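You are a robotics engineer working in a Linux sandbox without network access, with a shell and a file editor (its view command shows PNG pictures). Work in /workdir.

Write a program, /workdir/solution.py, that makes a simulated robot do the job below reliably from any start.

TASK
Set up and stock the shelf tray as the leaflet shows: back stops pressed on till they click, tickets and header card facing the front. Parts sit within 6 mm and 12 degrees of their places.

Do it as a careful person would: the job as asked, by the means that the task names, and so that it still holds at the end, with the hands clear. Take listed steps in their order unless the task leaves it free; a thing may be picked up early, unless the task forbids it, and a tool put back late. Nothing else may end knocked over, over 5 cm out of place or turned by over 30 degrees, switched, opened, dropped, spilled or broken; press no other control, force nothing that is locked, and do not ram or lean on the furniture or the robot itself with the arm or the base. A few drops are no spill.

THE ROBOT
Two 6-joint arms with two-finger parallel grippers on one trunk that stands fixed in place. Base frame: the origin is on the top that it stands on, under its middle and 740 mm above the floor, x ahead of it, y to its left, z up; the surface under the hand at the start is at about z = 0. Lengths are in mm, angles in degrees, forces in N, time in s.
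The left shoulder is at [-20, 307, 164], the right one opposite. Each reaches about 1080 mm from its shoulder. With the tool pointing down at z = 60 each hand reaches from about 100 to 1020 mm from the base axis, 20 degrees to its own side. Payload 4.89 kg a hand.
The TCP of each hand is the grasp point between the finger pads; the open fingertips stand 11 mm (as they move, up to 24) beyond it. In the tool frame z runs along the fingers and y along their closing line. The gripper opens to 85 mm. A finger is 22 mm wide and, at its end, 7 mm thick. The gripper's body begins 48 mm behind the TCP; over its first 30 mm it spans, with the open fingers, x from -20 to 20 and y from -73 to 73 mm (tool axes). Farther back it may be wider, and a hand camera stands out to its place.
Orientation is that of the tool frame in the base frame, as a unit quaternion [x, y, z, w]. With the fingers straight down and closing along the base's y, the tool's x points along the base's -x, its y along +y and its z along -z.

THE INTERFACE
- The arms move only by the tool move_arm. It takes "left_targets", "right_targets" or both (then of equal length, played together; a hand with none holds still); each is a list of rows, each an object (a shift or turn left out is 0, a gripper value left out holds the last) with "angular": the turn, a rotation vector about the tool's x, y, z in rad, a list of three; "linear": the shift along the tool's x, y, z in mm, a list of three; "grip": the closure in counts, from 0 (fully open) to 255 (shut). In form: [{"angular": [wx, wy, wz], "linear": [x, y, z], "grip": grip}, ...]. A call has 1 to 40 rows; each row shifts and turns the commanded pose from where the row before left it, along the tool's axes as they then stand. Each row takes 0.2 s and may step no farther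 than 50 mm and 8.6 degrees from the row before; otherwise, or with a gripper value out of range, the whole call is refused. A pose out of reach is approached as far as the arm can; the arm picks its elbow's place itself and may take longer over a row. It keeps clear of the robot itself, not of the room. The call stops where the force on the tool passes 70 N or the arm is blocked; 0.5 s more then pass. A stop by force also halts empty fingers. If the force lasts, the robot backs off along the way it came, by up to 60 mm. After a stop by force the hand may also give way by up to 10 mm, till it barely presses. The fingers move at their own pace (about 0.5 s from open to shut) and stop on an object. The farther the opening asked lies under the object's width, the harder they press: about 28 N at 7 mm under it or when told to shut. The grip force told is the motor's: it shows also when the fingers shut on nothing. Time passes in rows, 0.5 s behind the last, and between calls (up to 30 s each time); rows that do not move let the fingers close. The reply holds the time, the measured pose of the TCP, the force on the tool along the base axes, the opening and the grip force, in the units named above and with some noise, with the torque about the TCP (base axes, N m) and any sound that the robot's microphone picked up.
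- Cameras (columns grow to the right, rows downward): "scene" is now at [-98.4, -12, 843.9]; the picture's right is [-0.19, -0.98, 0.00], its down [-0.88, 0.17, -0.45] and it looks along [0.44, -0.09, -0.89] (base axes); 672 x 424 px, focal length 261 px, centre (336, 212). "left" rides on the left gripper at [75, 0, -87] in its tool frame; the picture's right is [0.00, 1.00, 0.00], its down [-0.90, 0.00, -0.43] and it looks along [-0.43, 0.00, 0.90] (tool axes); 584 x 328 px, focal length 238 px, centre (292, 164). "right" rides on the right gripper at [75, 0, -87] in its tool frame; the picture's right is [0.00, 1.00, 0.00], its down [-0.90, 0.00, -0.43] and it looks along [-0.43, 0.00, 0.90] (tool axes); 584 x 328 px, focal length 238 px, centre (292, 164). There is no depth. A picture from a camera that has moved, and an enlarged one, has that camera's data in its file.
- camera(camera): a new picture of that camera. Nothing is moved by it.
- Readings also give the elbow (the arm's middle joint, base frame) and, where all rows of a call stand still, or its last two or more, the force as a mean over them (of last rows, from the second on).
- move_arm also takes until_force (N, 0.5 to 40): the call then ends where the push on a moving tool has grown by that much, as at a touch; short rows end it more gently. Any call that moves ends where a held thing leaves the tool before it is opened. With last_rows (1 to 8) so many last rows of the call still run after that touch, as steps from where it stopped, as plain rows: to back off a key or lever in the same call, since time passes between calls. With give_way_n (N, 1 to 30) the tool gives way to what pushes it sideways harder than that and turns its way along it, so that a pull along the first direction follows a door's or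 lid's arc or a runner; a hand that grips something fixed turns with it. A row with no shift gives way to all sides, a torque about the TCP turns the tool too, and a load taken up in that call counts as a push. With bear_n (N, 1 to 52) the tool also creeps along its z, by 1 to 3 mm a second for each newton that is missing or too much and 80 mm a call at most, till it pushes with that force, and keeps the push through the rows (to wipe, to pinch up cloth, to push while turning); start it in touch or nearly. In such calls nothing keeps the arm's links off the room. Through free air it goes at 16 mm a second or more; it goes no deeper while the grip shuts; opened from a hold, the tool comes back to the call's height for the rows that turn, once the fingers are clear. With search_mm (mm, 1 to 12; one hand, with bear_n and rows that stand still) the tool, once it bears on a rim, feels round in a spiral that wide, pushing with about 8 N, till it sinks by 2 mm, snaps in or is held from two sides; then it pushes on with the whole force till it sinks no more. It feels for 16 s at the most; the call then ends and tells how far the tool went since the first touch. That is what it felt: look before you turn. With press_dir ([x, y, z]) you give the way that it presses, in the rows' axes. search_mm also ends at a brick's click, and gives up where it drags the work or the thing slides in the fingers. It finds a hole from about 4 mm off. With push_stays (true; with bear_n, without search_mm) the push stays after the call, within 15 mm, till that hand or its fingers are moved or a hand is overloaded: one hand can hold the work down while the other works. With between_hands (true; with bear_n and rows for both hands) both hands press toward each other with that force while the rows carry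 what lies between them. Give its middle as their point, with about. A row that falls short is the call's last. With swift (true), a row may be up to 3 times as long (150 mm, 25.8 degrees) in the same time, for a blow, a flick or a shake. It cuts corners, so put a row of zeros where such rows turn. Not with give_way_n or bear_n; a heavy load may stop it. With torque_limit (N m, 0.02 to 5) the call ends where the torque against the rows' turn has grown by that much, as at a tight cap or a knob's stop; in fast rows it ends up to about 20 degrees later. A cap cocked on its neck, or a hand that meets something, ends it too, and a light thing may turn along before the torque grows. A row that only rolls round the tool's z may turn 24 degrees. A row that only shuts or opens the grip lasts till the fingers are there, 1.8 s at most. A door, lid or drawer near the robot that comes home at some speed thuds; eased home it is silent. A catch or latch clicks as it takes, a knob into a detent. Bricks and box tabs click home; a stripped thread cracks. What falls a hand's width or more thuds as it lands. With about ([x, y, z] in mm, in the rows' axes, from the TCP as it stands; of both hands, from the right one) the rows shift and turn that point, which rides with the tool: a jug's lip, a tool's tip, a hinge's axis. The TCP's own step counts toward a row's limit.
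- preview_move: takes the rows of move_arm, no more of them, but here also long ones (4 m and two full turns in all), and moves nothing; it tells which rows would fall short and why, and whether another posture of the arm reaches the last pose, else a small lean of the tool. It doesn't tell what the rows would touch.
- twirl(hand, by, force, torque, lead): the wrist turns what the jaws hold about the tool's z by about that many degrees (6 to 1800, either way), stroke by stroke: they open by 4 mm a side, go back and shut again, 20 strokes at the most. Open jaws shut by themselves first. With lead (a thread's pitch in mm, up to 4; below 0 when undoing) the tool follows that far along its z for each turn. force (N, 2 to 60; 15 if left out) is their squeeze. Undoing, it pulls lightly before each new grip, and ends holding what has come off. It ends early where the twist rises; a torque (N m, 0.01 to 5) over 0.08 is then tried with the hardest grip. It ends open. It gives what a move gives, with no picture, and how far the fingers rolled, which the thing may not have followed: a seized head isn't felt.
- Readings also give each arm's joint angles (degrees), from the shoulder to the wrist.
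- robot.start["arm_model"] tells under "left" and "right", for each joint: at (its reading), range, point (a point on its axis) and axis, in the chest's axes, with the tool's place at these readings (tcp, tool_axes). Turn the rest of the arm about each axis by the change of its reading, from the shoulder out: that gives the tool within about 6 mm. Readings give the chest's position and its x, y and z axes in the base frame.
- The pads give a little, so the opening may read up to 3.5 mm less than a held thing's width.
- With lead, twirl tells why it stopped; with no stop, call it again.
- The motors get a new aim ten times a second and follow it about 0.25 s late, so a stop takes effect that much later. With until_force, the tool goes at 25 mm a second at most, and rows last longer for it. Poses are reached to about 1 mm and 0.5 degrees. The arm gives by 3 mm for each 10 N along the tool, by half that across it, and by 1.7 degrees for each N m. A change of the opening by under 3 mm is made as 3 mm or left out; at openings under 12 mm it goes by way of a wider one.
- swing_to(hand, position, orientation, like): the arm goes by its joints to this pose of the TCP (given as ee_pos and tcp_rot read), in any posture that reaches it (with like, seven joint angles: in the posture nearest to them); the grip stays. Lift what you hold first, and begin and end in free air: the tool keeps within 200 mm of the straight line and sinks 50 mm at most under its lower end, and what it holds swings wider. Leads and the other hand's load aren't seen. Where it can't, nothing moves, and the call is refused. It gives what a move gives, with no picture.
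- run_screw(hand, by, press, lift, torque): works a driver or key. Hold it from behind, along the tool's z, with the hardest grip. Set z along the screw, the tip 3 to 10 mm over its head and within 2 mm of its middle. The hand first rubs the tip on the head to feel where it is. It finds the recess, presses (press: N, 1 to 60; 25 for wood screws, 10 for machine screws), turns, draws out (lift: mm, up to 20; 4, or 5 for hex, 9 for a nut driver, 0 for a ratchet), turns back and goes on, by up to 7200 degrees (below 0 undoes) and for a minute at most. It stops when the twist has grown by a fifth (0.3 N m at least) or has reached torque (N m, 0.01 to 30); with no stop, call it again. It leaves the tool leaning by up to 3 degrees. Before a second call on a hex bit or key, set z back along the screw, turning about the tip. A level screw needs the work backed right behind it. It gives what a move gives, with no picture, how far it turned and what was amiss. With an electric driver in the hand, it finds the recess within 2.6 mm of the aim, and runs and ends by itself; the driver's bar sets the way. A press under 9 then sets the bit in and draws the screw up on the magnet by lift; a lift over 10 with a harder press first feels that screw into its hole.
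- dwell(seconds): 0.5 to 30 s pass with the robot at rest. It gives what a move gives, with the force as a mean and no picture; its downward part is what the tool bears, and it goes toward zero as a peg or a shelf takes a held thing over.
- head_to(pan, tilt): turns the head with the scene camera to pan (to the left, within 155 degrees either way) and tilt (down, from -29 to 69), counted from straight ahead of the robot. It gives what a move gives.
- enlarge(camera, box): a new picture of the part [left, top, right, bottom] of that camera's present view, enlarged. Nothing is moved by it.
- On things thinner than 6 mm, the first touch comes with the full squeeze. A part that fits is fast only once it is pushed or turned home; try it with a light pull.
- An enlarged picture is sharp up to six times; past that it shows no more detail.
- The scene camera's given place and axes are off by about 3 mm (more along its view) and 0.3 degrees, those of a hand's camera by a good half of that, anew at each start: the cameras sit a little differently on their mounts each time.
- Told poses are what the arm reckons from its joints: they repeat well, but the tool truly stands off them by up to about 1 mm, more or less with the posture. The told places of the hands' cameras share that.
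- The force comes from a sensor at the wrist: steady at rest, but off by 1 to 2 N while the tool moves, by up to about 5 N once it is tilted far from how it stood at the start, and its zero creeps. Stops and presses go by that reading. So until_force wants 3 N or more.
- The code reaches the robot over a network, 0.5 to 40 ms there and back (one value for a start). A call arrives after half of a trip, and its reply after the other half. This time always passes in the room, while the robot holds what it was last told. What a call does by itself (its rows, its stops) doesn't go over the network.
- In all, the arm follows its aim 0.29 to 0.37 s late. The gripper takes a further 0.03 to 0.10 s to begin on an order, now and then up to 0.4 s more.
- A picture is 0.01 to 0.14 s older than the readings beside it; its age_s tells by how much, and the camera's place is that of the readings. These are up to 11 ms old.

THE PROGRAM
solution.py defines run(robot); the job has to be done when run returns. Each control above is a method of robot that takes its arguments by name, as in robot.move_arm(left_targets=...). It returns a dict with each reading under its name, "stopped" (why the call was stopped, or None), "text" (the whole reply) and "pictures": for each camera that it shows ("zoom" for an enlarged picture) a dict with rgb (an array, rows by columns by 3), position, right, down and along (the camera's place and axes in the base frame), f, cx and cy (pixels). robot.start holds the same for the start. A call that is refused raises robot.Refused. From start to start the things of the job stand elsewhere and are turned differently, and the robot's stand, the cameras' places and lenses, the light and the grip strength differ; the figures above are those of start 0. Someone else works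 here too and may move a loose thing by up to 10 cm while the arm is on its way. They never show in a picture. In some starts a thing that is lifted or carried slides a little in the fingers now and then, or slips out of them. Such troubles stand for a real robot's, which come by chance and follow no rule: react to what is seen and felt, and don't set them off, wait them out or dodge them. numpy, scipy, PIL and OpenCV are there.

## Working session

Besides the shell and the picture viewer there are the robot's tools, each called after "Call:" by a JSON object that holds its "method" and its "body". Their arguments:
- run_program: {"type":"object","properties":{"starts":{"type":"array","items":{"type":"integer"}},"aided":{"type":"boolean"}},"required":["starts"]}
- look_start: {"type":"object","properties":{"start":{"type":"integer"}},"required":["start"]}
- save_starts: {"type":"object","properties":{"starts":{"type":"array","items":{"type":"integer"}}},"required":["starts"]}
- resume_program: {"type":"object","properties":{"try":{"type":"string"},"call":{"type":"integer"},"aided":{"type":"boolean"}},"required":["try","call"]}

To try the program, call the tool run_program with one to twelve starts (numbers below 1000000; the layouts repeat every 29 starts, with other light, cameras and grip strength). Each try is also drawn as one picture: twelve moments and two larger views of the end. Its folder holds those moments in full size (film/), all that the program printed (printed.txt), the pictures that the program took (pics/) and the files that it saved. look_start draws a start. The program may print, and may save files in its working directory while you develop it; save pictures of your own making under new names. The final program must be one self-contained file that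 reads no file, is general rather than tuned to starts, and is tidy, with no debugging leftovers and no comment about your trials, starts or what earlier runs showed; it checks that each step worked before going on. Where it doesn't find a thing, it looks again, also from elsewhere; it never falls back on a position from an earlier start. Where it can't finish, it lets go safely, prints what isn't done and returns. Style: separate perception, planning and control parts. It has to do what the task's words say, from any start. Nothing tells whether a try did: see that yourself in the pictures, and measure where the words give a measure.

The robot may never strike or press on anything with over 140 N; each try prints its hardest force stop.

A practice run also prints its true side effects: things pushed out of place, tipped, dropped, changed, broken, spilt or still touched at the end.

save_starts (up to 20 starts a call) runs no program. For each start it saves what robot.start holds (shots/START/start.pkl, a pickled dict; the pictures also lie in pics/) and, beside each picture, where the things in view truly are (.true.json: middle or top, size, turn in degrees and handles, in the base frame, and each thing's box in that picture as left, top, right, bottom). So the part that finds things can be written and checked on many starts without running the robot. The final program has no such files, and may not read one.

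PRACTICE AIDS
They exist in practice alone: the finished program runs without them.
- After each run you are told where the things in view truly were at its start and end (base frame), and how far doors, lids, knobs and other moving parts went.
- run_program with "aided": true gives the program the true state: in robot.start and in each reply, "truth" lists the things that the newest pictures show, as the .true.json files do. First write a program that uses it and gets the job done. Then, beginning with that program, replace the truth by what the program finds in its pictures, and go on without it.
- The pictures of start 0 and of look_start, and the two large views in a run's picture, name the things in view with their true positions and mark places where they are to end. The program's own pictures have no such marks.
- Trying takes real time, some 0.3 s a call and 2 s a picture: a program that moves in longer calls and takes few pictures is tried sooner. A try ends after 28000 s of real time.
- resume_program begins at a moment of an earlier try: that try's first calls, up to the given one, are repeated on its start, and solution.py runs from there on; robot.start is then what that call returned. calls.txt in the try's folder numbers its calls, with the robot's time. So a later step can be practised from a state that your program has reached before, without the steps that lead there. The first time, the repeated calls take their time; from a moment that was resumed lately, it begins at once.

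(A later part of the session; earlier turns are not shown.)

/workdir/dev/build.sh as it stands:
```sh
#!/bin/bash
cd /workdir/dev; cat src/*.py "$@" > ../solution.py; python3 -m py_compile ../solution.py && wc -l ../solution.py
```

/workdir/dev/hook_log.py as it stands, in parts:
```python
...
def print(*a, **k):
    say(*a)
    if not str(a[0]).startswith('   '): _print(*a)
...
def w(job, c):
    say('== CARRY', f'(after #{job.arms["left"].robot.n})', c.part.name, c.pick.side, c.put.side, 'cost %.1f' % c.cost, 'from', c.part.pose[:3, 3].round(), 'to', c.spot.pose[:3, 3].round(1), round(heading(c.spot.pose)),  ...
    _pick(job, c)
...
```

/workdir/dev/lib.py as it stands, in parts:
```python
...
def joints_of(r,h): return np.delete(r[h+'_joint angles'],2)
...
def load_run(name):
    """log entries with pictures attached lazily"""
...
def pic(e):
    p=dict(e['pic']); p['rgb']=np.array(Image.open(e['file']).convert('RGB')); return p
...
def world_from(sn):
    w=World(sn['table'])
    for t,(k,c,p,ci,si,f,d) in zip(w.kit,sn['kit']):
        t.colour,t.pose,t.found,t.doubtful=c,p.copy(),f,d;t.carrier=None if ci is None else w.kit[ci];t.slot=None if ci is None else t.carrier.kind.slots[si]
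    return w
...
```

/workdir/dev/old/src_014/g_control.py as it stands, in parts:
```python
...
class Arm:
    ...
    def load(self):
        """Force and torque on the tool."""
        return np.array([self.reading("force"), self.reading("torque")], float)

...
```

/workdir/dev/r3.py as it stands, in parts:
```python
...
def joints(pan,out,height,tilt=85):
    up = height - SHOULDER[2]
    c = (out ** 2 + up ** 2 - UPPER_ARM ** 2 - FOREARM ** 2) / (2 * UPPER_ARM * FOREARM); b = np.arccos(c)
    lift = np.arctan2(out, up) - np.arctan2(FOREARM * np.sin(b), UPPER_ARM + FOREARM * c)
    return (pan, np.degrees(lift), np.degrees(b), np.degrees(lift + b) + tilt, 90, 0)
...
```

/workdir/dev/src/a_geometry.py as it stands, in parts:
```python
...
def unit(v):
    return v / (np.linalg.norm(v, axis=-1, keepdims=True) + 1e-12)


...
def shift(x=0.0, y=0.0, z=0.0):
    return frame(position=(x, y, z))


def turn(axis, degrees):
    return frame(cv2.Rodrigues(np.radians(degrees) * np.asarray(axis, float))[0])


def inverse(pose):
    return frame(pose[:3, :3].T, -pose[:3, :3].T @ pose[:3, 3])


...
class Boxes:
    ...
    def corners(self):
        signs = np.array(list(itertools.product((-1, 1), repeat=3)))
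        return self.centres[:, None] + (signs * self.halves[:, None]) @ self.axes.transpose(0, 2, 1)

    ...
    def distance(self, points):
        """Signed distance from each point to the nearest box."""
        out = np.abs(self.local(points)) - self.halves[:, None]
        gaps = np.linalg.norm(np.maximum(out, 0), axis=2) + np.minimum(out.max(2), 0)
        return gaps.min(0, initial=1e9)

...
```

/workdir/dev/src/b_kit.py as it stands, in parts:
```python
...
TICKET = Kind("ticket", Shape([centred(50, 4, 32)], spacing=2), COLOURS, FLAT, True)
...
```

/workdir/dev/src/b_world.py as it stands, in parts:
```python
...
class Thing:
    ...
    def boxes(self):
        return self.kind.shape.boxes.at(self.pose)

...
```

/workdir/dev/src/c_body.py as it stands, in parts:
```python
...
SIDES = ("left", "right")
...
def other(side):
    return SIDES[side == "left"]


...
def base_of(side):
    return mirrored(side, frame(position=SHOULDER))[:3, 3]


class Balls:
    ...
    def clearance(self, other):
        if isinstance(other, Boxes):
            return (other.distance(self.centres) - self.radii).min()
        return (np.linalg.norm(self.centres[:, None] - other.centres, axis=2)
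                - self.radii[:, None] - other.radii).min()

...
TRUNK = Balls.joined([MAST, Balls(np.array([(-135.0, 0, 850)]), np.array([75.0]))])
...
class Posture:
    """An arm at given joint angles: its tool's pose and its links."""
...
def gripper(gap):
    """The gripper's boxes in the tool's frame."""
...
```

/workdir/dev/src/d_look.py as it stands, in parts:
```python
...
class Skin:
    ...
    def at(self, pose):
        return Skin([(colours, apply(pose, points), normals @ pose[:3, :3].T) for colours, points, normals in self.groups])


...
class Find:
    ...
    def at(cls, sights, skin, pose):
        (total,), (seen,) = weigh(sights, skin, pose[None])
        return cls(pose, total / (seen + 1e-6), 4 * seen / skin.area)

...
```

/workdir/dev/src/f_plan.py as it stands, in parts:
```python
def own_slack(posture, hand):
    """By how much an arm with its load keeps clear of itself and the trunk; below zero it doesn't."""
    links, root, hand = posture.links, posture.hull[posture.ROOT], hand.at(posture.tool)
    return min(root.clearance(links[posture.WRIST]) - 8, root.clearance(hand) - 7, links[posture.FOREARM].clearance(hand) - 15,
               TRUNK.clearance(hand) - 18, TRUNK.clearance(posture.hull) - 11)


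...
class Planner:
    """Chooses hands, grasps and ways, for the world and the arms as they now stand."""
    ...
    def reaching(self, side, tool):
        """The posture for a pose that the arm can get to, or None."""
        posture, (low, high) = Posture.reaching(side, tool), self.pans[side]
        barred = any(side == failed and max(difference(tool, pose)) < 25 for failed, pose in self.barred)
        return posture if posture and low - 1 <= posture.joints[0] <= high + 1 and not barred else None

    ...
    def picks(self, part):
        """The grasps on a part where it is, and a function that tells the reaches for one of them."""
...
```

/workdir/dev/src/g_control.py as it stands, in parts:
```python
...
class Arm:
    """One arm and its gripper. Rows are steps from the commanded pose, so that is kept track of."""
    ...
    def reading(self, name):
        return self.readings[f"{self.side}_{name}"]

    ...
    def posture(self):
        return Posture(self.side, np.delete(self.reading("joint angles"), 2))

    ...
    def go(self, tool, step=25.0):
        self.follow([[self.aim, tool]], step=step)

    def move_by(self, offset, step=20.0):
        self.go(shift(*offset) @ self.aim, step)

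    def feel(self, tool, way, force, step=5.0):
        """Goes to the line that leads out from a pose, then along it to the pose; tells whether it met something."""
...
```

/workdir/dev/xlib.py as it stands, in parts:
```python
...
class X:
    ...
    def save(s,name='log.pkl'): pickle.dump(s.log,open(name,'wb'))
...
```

```bash
cd /workdir/dev; cat > /tmp/t3.py <<'EOF'
import sys; sys.path.insert(0,'/workdir/dev')
from lib import *
R=load_run('033_start103')
P=[p for p in R['pics'] if 86<p['n']<111]
print([(p['n'],p['side'],p['tag'][:30]) for p in P])
ims=[cv2.resize(pic(p)['rgb'],(584,328)) for p in P[:6]]
Image.fromarray(np.vstack([np.hstack(ims[i:i+2]) for i in (0,2,4)])).save('/tmp/a.png')
EOF
python3 /tmp/t3.py; sed -n '/^#93/,/^#110/p' ../runs/033_start103/trace.txt | grep -v "CARRY\|no way" | cut -c1-170
```

```text
[(87, 'left', 'take<size_up<pick<carry_out'), (88, 'left', 'take<size_up<pick<carry_out'), (96, 'left', 'take<look_from<look_at<look_ro'), (98, 'left', 'take<look_from<look_at<look_ro'), (100, 'left', 'take<look_from<look_at<look_ro'), (101, 'scene', 'take<look_round<find_again<pre'), (103, 'left', 'take<look_from<look_at<pin_dow'), (105, 'left', 'take<look_from<look_at<pin_dow'), (109, 'left', 'take<size_up<pick<carry_out'), (110, 'left', 'take<size_up<pick<carry_out')]
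#93 t295 l retrace<travel<put<carry_out [133.9, 324.0, 91.3] F[-2.0, -1.4, 1.2] T[-0.04, -0.22, -0.24] g44.0/14.1  stops so far: 1, the hardest at 70 N
Setback: the left arm didn't get through: stopped in row 3 (left hand): the force on the tool passed its limit at 70 N (the readings are from after the stop); the command
#94 t327 l travel<put<carry_out [133.7, 323.8, 187.0] F[-2.7, -0.6, 0.8] T[-0.03, -0.18, -0.24] g39.6/0.1 stopped in row 4 (left hand): the held thing left the tool; the 
Setback: the back stop slipped out of the fingers.
#95 t333 l travel<look_from<look_at<look_round<find_again<prepare [214.4, 342.7, 219.9] F[-0.9, -0.4, 0.9] T[0.04, -0.13, 0.02] g85.1/0.0  stops so far: 1, the hardest at
#97 t340 l travel<look_from<look_at<look_round<find_again<prepare [55.1, 273.0, 260.0] F[-0.3, -0.2, 0.7] T[0.04, -0.04, -0.01] g85.1/0.2  stops so far: 1, the hardest at
#99 t344 l travel<look_from<look_at<look_round<find_again<prepare [157.5, 234.8, 220.2] F[-0.5, 0.1, 0.1] T[-0.06, -0.08, -0.01] g85.1/0.0  stops so far: 1, the hardest a
   search back stop [161. 286.   8.] 45 0.92/3.17
#102 t349 l travel<look_from<look_at<pin_down<find_again<prepare [136.2, 215.0, 169.1] F[-0.3, -0.2, 0.4] T[0.02, -0.04, 0.02] g85.1/0.1  stops so far: 1, the hardest at 
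#104 t354 l travel<look_from<look_at<pin_down<find_again<prepare [124.7, 259.4, 210.3] F[-0.8, -0.4, -0.4] T[0.04, -0.12, -0.01] g85.1/0.1  stops so far: 1, the hardest a
#106 t356 l travel<look_from<look_at<pin_down<find_again<prepare [139.1, 257.4, 211.9] F[-0.6, -0.2, 0.0] T[0.0, -0.07, 0.0] g85.1/0.1  stops so far: 1, the hardest at 70
#107 t358 l retrace<travel<look_from<look_at<pin_down<find_again<prepare [125.5, 259.3, 210.9] F[-1.0, 0.0, 0.0] T[0.0, -0.13, -0.01] g85.1/0.0  stops so far: 1, the hard
   fallen back stop 2 [160.5 284.6   7.8] up [ 0.73 -0.68 -0.1 ] head 47 None sup 0.58
#108 t370 l travel<pick<carry_out [166.1, 279.4, 115.5] F[-2.6, -1.1, 1.2] T[0.0, -0.29, -0.21] g55.9/0.0  stops so far: 1, the hardest at 70 N
   fit measure<measure_round<size_up<pick<carry_out divider holder [330.3 252.9   0. ] -179.39 moved [0. 0.] 0.0 sup 0.00 0 [99. 99. 99.]
   presence measure_round<size_up<pick<carry_out divider holder 0.00/0.00
   fit size_up<pick<carry_out back stop [160.5 284.2   7.8] 47.16 moved [-0.3  0. ] -0.0 sup 0.58 158 [0.13 0.14 0.32]
   fit measure<size_up<pick<carry_out back stop [160.5 284.2   7.8] 47.16 moved [-0.3  0. ] -0.0 sup 0.58 158 [0.13 0.14 0.32]
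   presence size_up<pick<carry_out back stop 1.00/1.32
#111 t375 l feel<grip<pick<carry_out [166.6, 279.0, 36.5] F[-2.8, -0.7, 0.5] T[0.03, -0.28, -0.2] g55.9/0.1  stops so far: 1, the hardest at 70 N
#112 t378 l feel<grip<pick<carry_out [166.9, 278.7, 22.5] F[-2.7, -0.6, 0.2] T[0.04, -0.24, -0.18] g55.9/0.0  stops so far: 1, the hardest at 70 N
#113 t378 l grip<pick<carry_out [166.8, 278.8, 26.5] F[-2.5, -0.6, 0.6] T[0.0, -0.24, -0.17] g55.9/0.2  stops so far: 1, the hardest at 70 N
#114 t380 l set_gap<take_hold<grip<pick<carry_out [166.7, 278.7, 26.5] F[-2.4, -0.8, 0.9] T[-0.01, -0.26, -0.17] g44.0/17.4  stops so far: 1, the hardest at 70 N
#115 t382 l move_by<pick<carry_out [166.3, 278.5, 56.5] F[-2.0, -1.0, 0.3] T[0.05, -0.21, -0.19] g44.0/18.1  stops so far: 1, the hardest at 70 N
#116 t390 l travel<put<carry_out [449.9, 471.9, 144.5] F[-1.5, 1.7, 0.5] T[-0.26, -0.06, -0.12] g44.0/18.0  stops so far: 1, the hardest at 70 N
#117 t395 l feel<touch<touch<lower<put<carry_out [449.8, 471.5, 54.5] F[-2.0, 1.2, 0.6] T[-0.21, -0.1, -0.2] g44.0/17.1  stops so far: 1, the hardest at 70 N
#118 t398 l feel<touch<touch<lower<put<carry_out [449.8, 469.8, 43.2] F[-1.9, 1.9, 1.6] T[-0.32, -0.13, -0.19] g44.0/17.7 TOUCH14 stops so far: 1, the hardest at 70 N
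   short 0.9 [0.2 0.7] [-0.1 -0.   0.1]
#119 t399 l set_gap<let_go<put<carry_out [449.7, 469.8, 43.2] F[-2.1, 2.3, 1.5] T[-0.37, -0.1, -0.2] g49.2/0.0  stops so far: 1, the hardest at 70 N
#120 t401 l move_by<put<carry_out [449.4, 469.5, 123.3] F[-1.5, 1.5, 0.6] T[-0.21, -0.04, -0.16] g49.2/0.0  stops so far: 1, the hardest at 70 N
Not in place: back stop, divider, divider, divider, divider, fence, purple carton, green carton, red carton, purple ticket, green ticket, red ticket, header card
```

View /tmp/a.png

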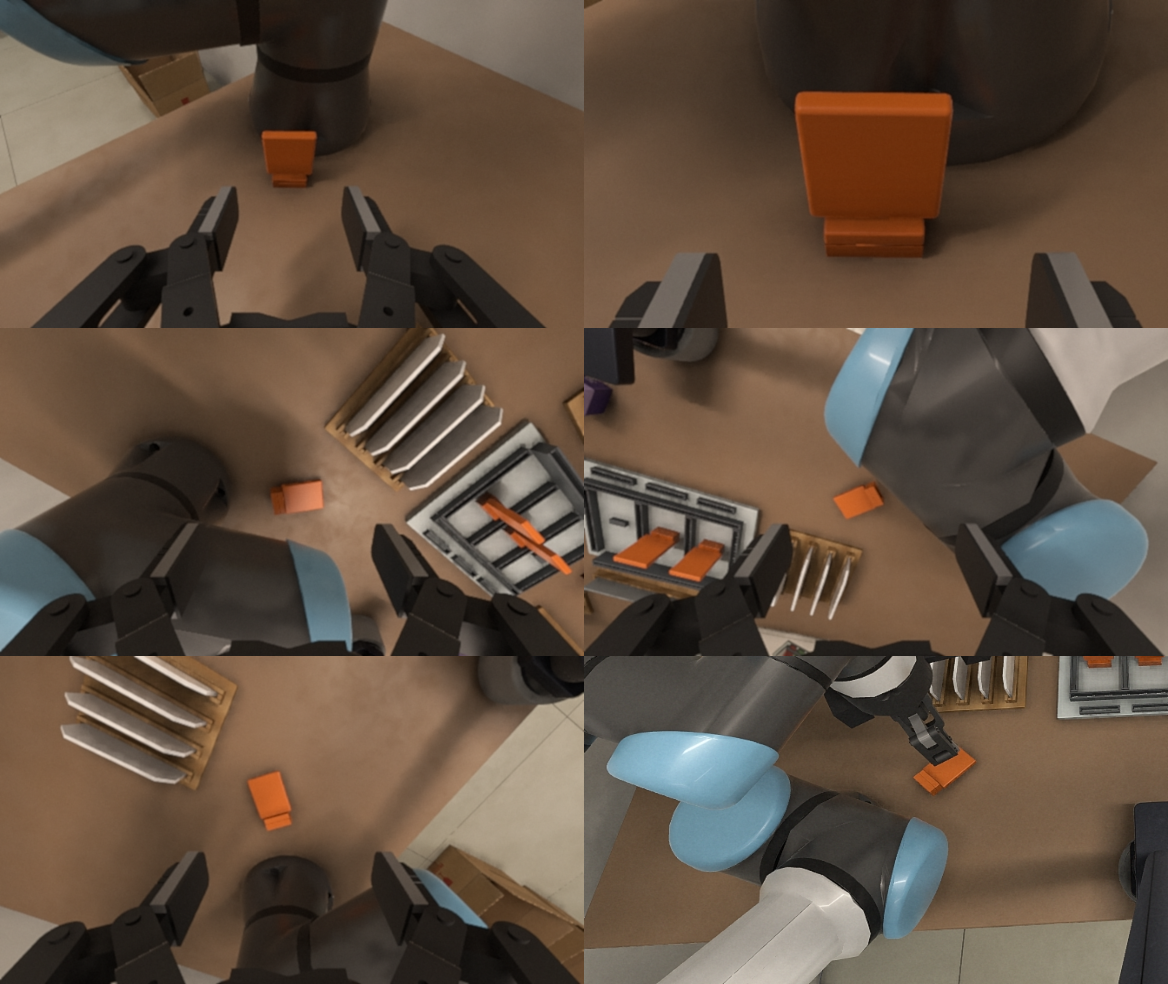

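```bash
cd /workdir/dev; cat > /tmp/t3.py <<'EOF'
import sys; sys.path.insert(0,'/workdir/dev')
from lib import *
import glob
n=0
for d in sorted(sum((glob.glob(f'/workdir/runs/{r}_start*') for r in ('028','029','030','031','032','033')),[])):
    try: R=pickle.load(open(d+'/log.pkl','rb'))
    except Exception: continue
    for e in R['log']:
        if e['name']=='move_arm' and (e['tag'].startswith('move_by<pick') or e['tag'].startswith('travel<put')):
            s=e['state']; h=e['side']; F=np.array(s[h+'_force']); n+=1
            if np.linalg.norm(F)>6 or s['stopped'] and 'force' in s['stopped']: print(os.path.basename(d),e['n'],e['tag'][:14],h,s[h+'_ee_pos'],F,s[h+'_torque'],s[h+'_finger_gap'],s[h+'_grasp_force'],(s['stopped'] or '')[:70])
print(n)
R=load_run('033_start103')
for e in R['log']:
    if 86<e['n']<98 and e['truth']: print(e['n'],[ (t['centre'],t['yaw'],t['tilt']) for t in e['truth'] if t['name']=='back stop'])
print([e['state']['text'] for e in R['log'] if e['n']==92][0][:900])
EOF
python3 /tmp/t3.py
```

```text
033_start103 91 move_by<pick<c left [134.5, 324.1, 91.7] [ -3.4   1.1 -21.3] [-0.24, -0.4, -0.26] 44.0 14.4 
033_start103 92 travel<put<car left [134.9, 324.1, 106.2] [-3.2 -0.5 -0.2] [0.0, -0.18, -0.26] 44.0 14.6 stopped in row 3 (left hand): the force on the tool passed its limit a
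1287
87 [([124.0, 333.0, 36.0], -131.0, 0), ([328.0, 0.0, 48.0], -90.0, 0), ([328.0, 74.0, 48.0], -90.0, 0)]
88 [([124.0, 333.0, 36.0], -131.0, 0), ([328.0, 0.0, 48.0], -90.0, 0), ([328.0, 74.0, 48.0], -90.0, 0)]
89 [([124.0, 333.0, 36.0], -131.0, 0), ([328.0, 0.0, 48.0], -90.0, 0), ([328.0, 74.0, 48.0], -90.0, 0)]
90 [([124.0, 334.0, 36.0], -131.0, 0), ([328.0, 0.0, 48.0], -90.0, 0), ([328.0, 74.0, 48.0], -90.0, 0)]
91 [([123.0, 335.0, 55.0], -132.0, 1), ([328.0, 0.0, 48.0], -90.0, 0), ([328.0, 74.0, 48.0], -90.0, 0)]
92 [([123.0, 334.0, 55.0], -132.0, 2), ([328.0, 0.0, 48.0], -90.0, 0), ([328.0, 74.0, 48.0], -90.0, 0)]
93 [([123.0, 334.0, 40.0], -132.0, 2), ([328.0, 0.0, 48.0], -90.0, 0), ([328.0, 74.0, 48.0], -90.0, 0)]
94 [([160.0, 284.0, 8.0], -133.0, 96), ([328.0, 0.0, 48.0], -90.0, 0), ([328.0, 74.0, 48.0], -90.0, 0)]
95 [([160.0, 284.0, 8.0], -133.0, 96), ([328.0, 0.0, 48.0], -90.0, 0), ([328.0, 74.0, 48.0], -90.0, 0)]
96 [([160.0, 284.0, 8.0], -133.0, 96), ([328.0, 0.0, 48.0], -90.0, 0), ([328.0, 74.0, 48.0], -90.0, 0)]
97 [([160.0, 284.0, 8.0], -133.0, 96), ([328.0, 0.0, 48.0], -90.0, 0), ([328.0, 74.0, 48.0], -90.0, 0)]
t: 294.2
left_ee_pos: [134.9, 324.1, 106.2]
left_tcp_rot: [0.308, 0.811, 0.175, -0.465]
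left_force: [-3.2, -0.5, -0.2]
left_torque: [0.0, -0.18, -0.26]
left_finger_gap: 44.0
left_grasp_force: 14.6
left_joint angles: [21.3, -4.3, 0.0, 138.8, 76.4, 107.3, -10.7]
left_elbow: [28.0, 425.0, 588.0]
right_ee_pos: [199.7, -126.6, 686.0]
right_tcp_rot: [-0.342, 0.94, 0.0, 0.0]
right_force: [0.5, 0.0, 0.1]
right_torque: [0.0, 0.07, 0.01]
right_finger_gap: 14.1
right_grasp_force: 0.0
right_joint angles: [40.2, -0.1, 0.0, 30.3, 30.1, 90.0, 0.2]
right_elbow: [55.0, -415.0, 589.0]
left joints allow a turn about the tool's z of: [160.0, -180.0]
chest position: [-0.1, -0.1, 164.2]
chest axes: [[1.0, 0.0, 0.0], [0.0, 1.0, 0.0], [0.0, 0.0, 1.0]]
head pan, tilt: [-3.2, 60.9]
stops so far: 1, the hardest at 70 N
stopped in row 3 (left hand): the force on the tool passed its limit at 70 N (the readings are f
```

```bash
cd /workdir/dev; cat > hook_probe.py <<'EOF'


def run(robot):
    arm = Arm(robot, "left", dict(robot.start))
    t0 = arm.tool
    part = shift(123.9, 333.6, 36) @ turn(Z, 48.6)
    grasp = inverse(part) @ t0
    base = base_of("left") * (1, 1, 0)
    out = unit((part[:3, 3] - base) * (1, 1, 0))
    arm.move_by(6 * Z, 5)
    for yaw, radii in ((0, (108, 114, 120, 128, 138)), (-20, (102, 108, 116, 126)), (-40, (108, 116, 126)), (20, (108, 116, 126, 140)), (40, (116, 126, 140))):
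        for r in radii:
            pose = shift(*(base + r * out)) @ shift(z=42) @ turn(Z, 48.6 + yaw)
            tool = pose @ grasp
            ps = [Posture.reaching("left", shift(z=up) @ tool) for up in (0, 100)]
            if None in ps or min(own_slack(p, gripper(44)) for p in ps) < 0:
                print(yaw, r, "skipped"); continue
            arm.go(tool, 10)
            met = arm.feel(shift(z=100) @ tool, -Z, 4, 3)
            now = arm.tool @ inverse(grasp); pan = np.radians(arm.posture.joints[0])
            d = (now[:3, 3] - base) * (1, -1, 1)
            print(yaw, r, "met" if met else "free", "top z %.1f" % (now[2, 3] + 36), "ahead %.0f aside %.0f" % (d[0] * np.cos(pan) + d[1] * np.sin(pan), -d[0] * np.sin(pan) + d[1] * np.cos(pan)),
                  arm.posture.joints.round(), arm.reading("force"), arm.reading("torque"), arm.gap)
            arm.go(tool, 10)
EOF
./build.sh hook_probe.py
```

```text
2445 ../solution.py
```

Call:
{"method": "resume_program", "body": {"try": "033_start103", "call": 90, "aided": true}}

```text
start 103: the program ran to its end; ended at 416 s after 40 calls; force stops 0; side effects: st stop0 is still touched; picture: runs/034_start103/film.png
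truly, at the start (base frame, mm): shelf tray plate middle [328.0, 0.0, 18.0], turned -90.0 degrees; lane divider middle [331.0, 202.0, 36.0], turned 1.0 degrees; lane divider middle [331.0, 236.0, 36.0], turned 1.0 degrees; lane divider middle [330.0, 270.0, 36.0], turned 1.0 degrees; lane divider middle [330.0, 304.0, 36.0], turned 1.0 degrees; front fence middle [477.0, -6.0, 26.0], turned -94.0 degrees; header card middle [588.0, -272.0, 73.0], turned -83.0 degrees; mini liner carton middle [125.0, -112.0, 44.0], turned -112.0 degrees; cotton swab carton middle [445.0, -369.0, 44.0], turned -15.0 degrees; green price ticket middle [257.0, -249.0, 24.0], turned -92.0 degrees; fabric plaster carton middle [383.0, -218.0, 44.0], turned 101.0 degrees; red price ticket middle [254.0, -324.0, 24.0], turned -92.0 degrees; back stop middle [191.0, 320.0, 36.0], turned -80.0 degrees; back stop middle [372.0, 407.0, 36.0], turned -47.0 degrees; shelf tray leaflet middle [631.0, 173.0, 133.0], turned -87.0 degrees; card holder middle [588.0, -272.0, 20.0], turned -83.0 degrees
truly, at the end (base frame, mm): shelf tray plate middle [328.0, 0.0, 18.0], turned -90.0 degrees; lane divider middle [331.0, 202.0, 36.0], turned 1.0 degrees; lane divider middle [331.0, 236.0, 36.0], turned 1.0 degrees; lane divider middle [330.0, 270.0, 36.0], turned 1.0 degrees; front fence middle [477.0, -6.0, 26.0], turned -94.0 degrees; header card middle [588.0, -272.0, 73.0], turned -83.0 degrees; mini liner carton middle [125.0, -112.0, 44.0], turned -112.0 degrees; purple price ticket middle [251.0, -399.0, 24.0], turned -92.0 degrees; cotton swab carton middle [445.0, -369.0, 44.0], turned -15.0 degrees; green price ticket middle [257.0, -249.0, 24.0], turned -92.0 degrees; fabric plaster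 carton middle [383.0, -218.0, 44.0], turned 101.0 degrees; red price ticket middle [254.0, -324.0, 24.0], turned -92.0 degrees; back stop middle [144.0, 308.0, 40.0], turned -111.0 degrees; back stop middle [328.0, 0.0, 48.0], turned -90.0 degrees; back stop middle [328.0, 74.0, 48.0], turned -90.0 degrees; divider holder middle [330.0, 253.0, 10.0], turned 1.0 degrees
0 108 met top z 90.6 ahead 91 aside 57 [ 22.  -0. 140.  81. 107. -10.] [-2.7, -0.7, -1.1] [-0.01, -0.11, -0.24] 44.0
0 114 free top z 177.5 ahead 97 aside 60 [ 22. -10. 132.  63. 107. -10.] [-2.2, -0.7, 0.2] [-0.02, -0.13, -0.23] 44.0
0 120 free top z 176.7 ahead 103 aside 61 [ 23.  -9. 131.  63. 106. -10.] [-3.1, -0.7, -0.4] [0.03, -0.15, -0.28] 44.0
0 128 free top z 177.0 ahead 111 aside 64 [ 24.  -8. 130.  63. 106.  -9.] [-3.0, -1.3, 0.0] [0.01, -0.17, -0.33] 44.0
0 138 free top z 177.0 ahead 120 aside 67 [ 24.  -6. 128.  63. 105.  -9.] [-2.6, -0.2, -0.4] [0.0, -0.11, -0.2] 44.0
-20 102 met top z 77.4 ahead 102 aside 38 [ 33.   2. 141.  85. 112. -13.] [-2.5, -0.1, 0.8] [-0.14, -0.2, -0.24] 44.0
-20 108 met top z 90.6 ahead 102 aside 39 [ 33.  -0. 140.  82. 112. -13.] [-2.0, 0.4, -0.7] [-0.08, -0.12, -0.19] 44.0
-20 116 free top z 177.5 ahead 110 aside 36 [ 36. -10. 132.  64. 112. -14.] [-3.0, 0.6, 0.6] [-0.15, -0.19, -0.28] 44.0
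-20 126 free top z 176.4 ahead 120 aside 38 [ 36.  -8. 130.  65. 112. -13.] [-2.8, 0.5, -0.4] [-0.05, -0.09, -0.26] 44.0
-40 108 met top z 77.0 ahead 114 aside 21 [ 43.   2. 141.  87. 116. -16.] [-2.1, 0.8, 0.1] [-0.11, -0.09, -0.18] 44.0
-40 116 free top z 175.3 ahead 113 aside 21 [ 43. -11. 133.  66. 116. -16.] [-2.3, 0.7, 0.7] [-0.18, -0.11, -0.23] 44.0
-40 126 free top z 176.6 ahead 125 aside 11 [ 49. -10. 132.  67. 118. -18.] [-2.4, 1.0, -0.1] [-0.11, -0.07, -0.25] 44.0
20 108 skipped
20 116 skipped
20 126 skipped
20 140 free top z 176.2 ahead 104 aside 94 [ 12.  -8. 130.  62.  99.  -5.] [-3.4, -2.7, 0.1] [0.14, -0.23, -0.46] 44.0
40 116 skipped
40 126 skipped
40 140 skipped
```

```bash
cd /workdir/dev; cat > /tmp/t3.py <<'EOF'
import sys; sys.path.insert(0,'/workdir/dev')
from lib import *
import glob
def show(name,e):
    s=e['state']; h=e['side']; p=Posture(h,joints_of(s,h)); q=Posture(other(h),joints_of(s,other(h)))
    H=gripper(round(s[h+'_finger_gap'])).at(p.tool); Q=gripper(round(s[other(h)+'_finger_gap'])).at(q.tool)
    root=p.hull[p.ROOT]; d=H.distance(root.centres)-root.radii
    W=p.links[p.WRIST]; dw=np.linalg.norm(root.centres[:,None]-W.centres,axis=2)-root.radii[:,None]-W.radii
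    ax=H.distance(base_of(h)*(1,1,0)+np.outer(np.arange(95,240,10),Z))
    dd=np.linalg.norm(p.hull.centres[:,None]-q.hull.centres,axis=2)-p.hull.radii[:,None]-q.hull.radii
    dq=H.distance(q.hull.centres)-q.hull.radii
    print(name,e['n'],h[0],p.tool[:3,3].round(),'hand-root',d.argmin(),d.min().round(),'wrist-root',np.unravel_index(dw.argmin(),dw.shape)[0],dw.min().round(),'axis',ax.min().round(),'fore',p.links[p.FOREARM].clearance(H).round(),'arm-arm',*np.unravel_index(dd.argmin(),dd.shape),dd.min().round(),'hand-arm',dq.argmin(),dq.min().round(),'trunk',TRUNK.clearance(H).round(),TRUNK.clearance(p.hull).round(), 'J',p.joints.round())
for d in sorted(sum((glob.glob(f'/workdir/runs/{r}_start*') for r in ('028','029','030','031','032','033')),[])):
    try: R=pickle.load(open(d+'/log.pkl','rb'))
    except Exception: continue
    L=R['log']; last=None
    T=open(d+'/trace.txt').read().split('\n')
    ns=[int(T[i-1].split()[0][1:]) for i,l in enumerate(T) if 'fell short' in l and T[i-1].startswith('#') and 'retrace' not in T[i-1]]+[e['n']-1 for e in L if e['tag'].startswith('retrace')]
    for e in L:
        if e['n'] in ns and e['name']=='move_arm':
            pos=np.array(e['state'][e['side']+'_ee_pos'])
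            if last is None or np.linalg.norm(pos-last)>10: show(os.path.basename(d),e)
            last=pos
EOF
python3 /tmp/t3.py
```

```text
032_start84 93 r [174. 174. 426.] hand-root 22 336.0 wrist-root 22 252.0 axis 587.0 fore 140.0 arm-arm 49 22 21.0 hand-arm 20 23.0 trunk 230.0 182.0 J [ 66.  15.  61.  76.  90. -68.]
033_start103 92 l [135. 324. 106.] hand-root 10 17.0 wrist-root 10 115.0 axis 95.0 fore 104.0 arm-arm 22 54 423.0 hand-arm 10 484.0 trunk 258.0 193.0 J [ 21.  -4. 139.  76. 107. -11.]
033_start103 106 l [139. 257. 212.] hand-root 10 5.0 wrist-root 10 120.0 axis 102.0 fore 131.0 arm-arm 49 54 440.0 hand-arm 13 457.0 trunk 225.0 190.0 J [ 16. -59. 138.  80.  90. -49.]
033_start84 93 r [167. 167. 463.] hand-root 22 320.0 wrist-root 22 251.0 axis 596.0 fore 131.0 arm-arm 54 22 38.0 hand-arm 21 23.0 trunk 228.0 159.0 J [ 67.  15.  55.  70.  90. -67.]
033_start87 179 l [ 140. -118.  526.] hand-root 22 266.0 wrist-root 22 252.0 axis 578.0 fore 144.0 arm-arm 54 22 83.0 hand-arm 21 30.0 trunk 173.0 103.0 J [67. 11. 50. 61. 90. 22.]
033_start97 190 l [170. 351. 224.] hand-root 10 18.0 wrist-root 11 127.0 axis 73.0 fore 138.0 arm-arm 9 9 401.0 hand-arm 15 489.0 trunk 333.0 174.0 J [  -5.  -55.  136.   72.  103. -107.]
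033_start99 388 l [ 145. -149.  490.] hand-root 22 302.0 wrist-root 22 252.0 axis 578.0 fore 131.0 arm-arm 54 22 48.0 hand-arm 22 25.0 trunk 194.0 127.0 J [ 68.  13.  54.  67.  90. -71.]
```

```bash
cd /workdir/dev; sed -n 60,150p src/a_geometry.py | grep -n "def clearance" -A24; cat > /tmp/t4.py <<'EOF'
import sys; sys.path.insert(0,'/workdir/dev')
from lib import *
R=load_run('033_start114'); w=world_from(R['end']); st=R['log'][-1]['state']
P=Planner(w,{h:Posture(h,joints_of(st,h)) for h in SIDES}); print(P.pans,[P.postures[h].joints.round() for h in SIDES])
part=[t for t in w.loose_parts if t.kind is TICKET][0]; print(part.pose.round(2),part.doubtful)
g,r=P.picks(part); print(len(g),[(x.side,y.tool[:3,2].round(2),y.width) for y in g for x in r(y)])
im=np.zeros((700,1100,3),np.uint8)
for t in w.things:
    for c in t.boxes.corners():
        cv2.polylines(im,[cv2.convexHull(np.int32([(550-p[1],650-p[0]) for p in c]))],True,(255,255,255) if t is not part else (255,0,0))
for h in SIDES:
    for c,rr in zip(P.postures[h].hull.centres[:11],P.postures[h].hull.radii): cv2.circle(im,(int(550-c[1]),int(650-c[0])),int(rr),(0,160,0))
Image.fromarray(im).save('/tmp/a.png')
EOF
python3 /tmp/t4.py
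```

```text
77:    def clearance(self, other, limit=40.0):
78-        """Smallest gap to the other boxes by separating axes; the limit if it is wider."""
79-        if not len(self) or not len(other):
80-            return limit
81-        out = np.maximum(np.abs(other.local(self.centres)) - other.halves[:, None], 0)
82-        j, i = np.nonzero(np.linalg.norm(out, axis=2) < np.linalg.norm(self.halves, axis=1) + limit)
83-        if not len(i):
84-            return limit
85-        a, b = self.axes[i].transpose(0, 2, 1), other.axes[j].transpose(0, 2, 1)
86-        crossed = np.cross(a[:, :, None], b[:, None]).reshape(-1, 9, 3)
87-        crossed[np.linalg.norm(crossed, axis=2) < 1e-3] = Z
88-        axes = np.concatenate([a, b, unit(crossed)], 1)
89-        gaps = (np.abs(axes @ (self.centres[i] - other.centres[j])[..., None])
90-                - np.abs(axes @ self.axes[i]) @ self.halves[i][..., None]
91-                - np.abs(axes @ other.axes[j]) @ other.halves[j][..., None])
{'left': [np.float64(-169.5), np.float64(169.5)], 'right': [np.float64(-169.1), np.float64(169.9)]} [array([ 20., -41., 142., 102.,  90., -46.]), array([40., -0., 31., 30., 90.,  0.])]
[[-1.6000e-01  9.9000e-01  0.0000e+00  2.0031e+02]
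 [-9.9000e-01 -1.6000e-01  0.0000e+00 -3.0094e+02]
 [ 0.0000e+00  0.0000e+00  1.0000e+00  2.4000e+01]
 [ 0.0000e+00  0.0000e+00  0.0000e+00  1.0000e+00]] False
96 [('left', array([ 0.,  0., -1.]), np.float64(50.0)), ('left', array([ 0.,  0., -1.]), np.float64(50.0)), ('left', array([ 0.  , -0.09, -1.  ]), np.float64(50.0)), ('left', array([ 0.  , -0.09, -1.  ]), np.float64(50.0)), ('left', array([ 0.  ,  0.09, -1.  ]), np.float64(50.0)), ('left', array([ 0.  ,  0.09, -1.  ]), np.float64(50.0)), ('left', array([ 0.  , -0.17, -0.98]), np.float64(50.0)), ('left', array([ 0.  , -0.17, -0.98]), np.float64(50.0)), ('left', array([ 0.  ,  0.17, -0.98]), np.float64(50.0)), ('left', array([ 0.  ,  0.17, -0.98]), np.float64(50.0)), ('left', array([ 0.  , -0.34, -0.94]), np.float64(50.0)), ('left', array([ 0.  , -0.34, -0.94]), np.float64(50.0)), ('left', array([ 0.  ,  0.34, -0.94]), np.float64(50.0)), ('left', array([ 0.  ,  0.34, -0.94]), np.float64(50.0)), ('left', array([ 0.,  0., -1.]), np.float64(50.0)), ('left', array([ 0.,  0., -1.]), np.float64(50.0)), ('left', array([ 0.  , -0.09, -1.  ]), np.float64(50.0)), ('left', array([ 0.  , -0.09, -1.  ]), np.float64(50.0)), ('left', array([ 0.  ,  0.09, -1.  ]), np.float64(50.0)), ('left', array([ 0.  ,  0.09, -1.  ]), np.float64(50.0)), ('left', array([ 0.  , -0.5 , -0.87]), np.float64(50.0)), ('left', array([ 0.  , -0.5 , -0.87]), np.float64(50.0)), ('left', array([ 0.,  0., -1.]), np.float64(4.0)), ('left', array([ 0.,  0., -1.]), np.float64(4.0)), ('left', array([ 0.  , -0.17, -0.98]), np.float64(50.0)), ('left', array([ 0.  , -0.17, -0.98]), np.float64(50.0)), ('left', array([ 0.  ,  0.17, -0.98]), np.float64(50.0)), ('left', array([ 0.  ,  0.17, -0.98]), np.float64(50.0)), ('left', array([ 0.  , -0.64, -0.77]), np.float64(50.0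)), ('left', array([ 0.  , -0.64, -0.77]), np.float64(50.0)), ('right', array([ 0.  , -0.64, -0.77]), np.float64(50.0)), ('left', array([ 0.  , -0.34, -0.94]), np.float64(50.0)), ('left', array([ 0.  , -0.34, -0.94]), np.float64(50.0)), ('left', array([ 0.  ,  0.34, -0.94]), np.float64(50.0)), ('left', array([ 0.  ,  0.34, -0.94]), np.float64(50.0)), ('left', array([ 0.  , -0.77, -0.64]), np.float64(50.0)), ('left', array([ 0.  , -0.77, -0.64]), np.float64(50.0)), ('right', array([ 0.  , -0.77, -0.64]), np.float64(50.0)), ('left', array([ 0.34,  0.  , -0.94]), np.float64(4.0)), ('right', array([ 0.34,  0.  , -0.94]), np.float64(4.0)), ('left', array([ 0.34,  0.  , -0.94]), np.float64(4.0)), ('right', array([ 0.34,  0.  , -0.94]), np.float64(4.0)), ('left', array([-0.34,  0.  , -0.94]), np.float64(4.0)), ('left', array([-0.34,  0.  , -0.94]), np.float64(4.0)), ('left', array([ 0.  , -0.5 , -0.87]), np.float64(50.0)), ('left', array([ 0.  , -0.5 , -0.87]), np.float64(50.0)), ('left', array([ 0.  , -0.82, -0.57]), np.float64(50.0)), ('left', array([ 0.  , -0.82, -0.57]), np.float64(50.0)), ('left', array([ 0.,  0., -1.]), np.float64(4.0)), ('left', array([ 0.,  0., -1.]), np.float64(4.0)), ('left', array([ 0.  , -0.64, -0.77]), np.float64(50.0)), ('left', array([ 0.  , -0.64, -0.77]), np.float64(50.0)), ('right', array([ 0.  , -0.64, -0.77]), np.float64(50.0)), ('left', array([ 0.64,  0.  , -0.77]), np.float64(4.0)), ('right', array([ 0.64,  0.  , -0.77]), np.float64(4.0)), ('left', array([ 0.64,  0.  , -0.77]), np.float64(4.0)), ('right', array([ 0.64,  0.  , -0.77]), np.float64(4.0)), ('left', array([ 0.  , -0.77, -0.64]), np.float64(50.0)), ('left', array([ 0.  , -0.77, -0.64]), np.float64(50.0)), ('right', array([ 0.  , -0.77, -0.64]), np.float64(50.0)), ('left', array([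 0.34,  0.  , -0.94]), np.float64(4.0)), ('right', array([ 0.34,  0.  , -0.94]), np.float64(4.0)), ('left', array([ 0.34,  0.  , -0.94]), np.float64(4.0)), ('right', array([ 0.34,  0.  , -0.94]), np.float64(4.0)), ('left', array([-0.34,  0.  , -0.94]), np.float64(4.0)), ('left', array([-0.34,  0.  , -0.94]), np.float64(4.0)), ('left', array([ 0.  , -0.82, -0.57]), np.float64(50.0)), ('left', array([ 0.  , -0.82, -0.57]), np.float64(50.0)), ('right', array([ 0.87,  0.  , -0.5 ]), np.float64(4.0)), ('right', array([ 0.87,  0.  , -0.5 ]), np.float64(4.0)), ('left', array([ 0.64,  0.  , -0.77]), np.float64(4.0)), ('right', array([ 0.64,  0.  , -0.77]), np.float64(4.0)), ('left', array([ 0.64,  0.  , -0.77]), np.float64(4.0)), ('right', array([ 0.64,  0.  , -0.77]), np.float64(4.0)), ('right', array([ 0.87,  0.  , -0.5 ]), np.float64(4.0)), ('right', array([ 0.87,  0.  , -0.5 ]), np.float64(4.0))]
```

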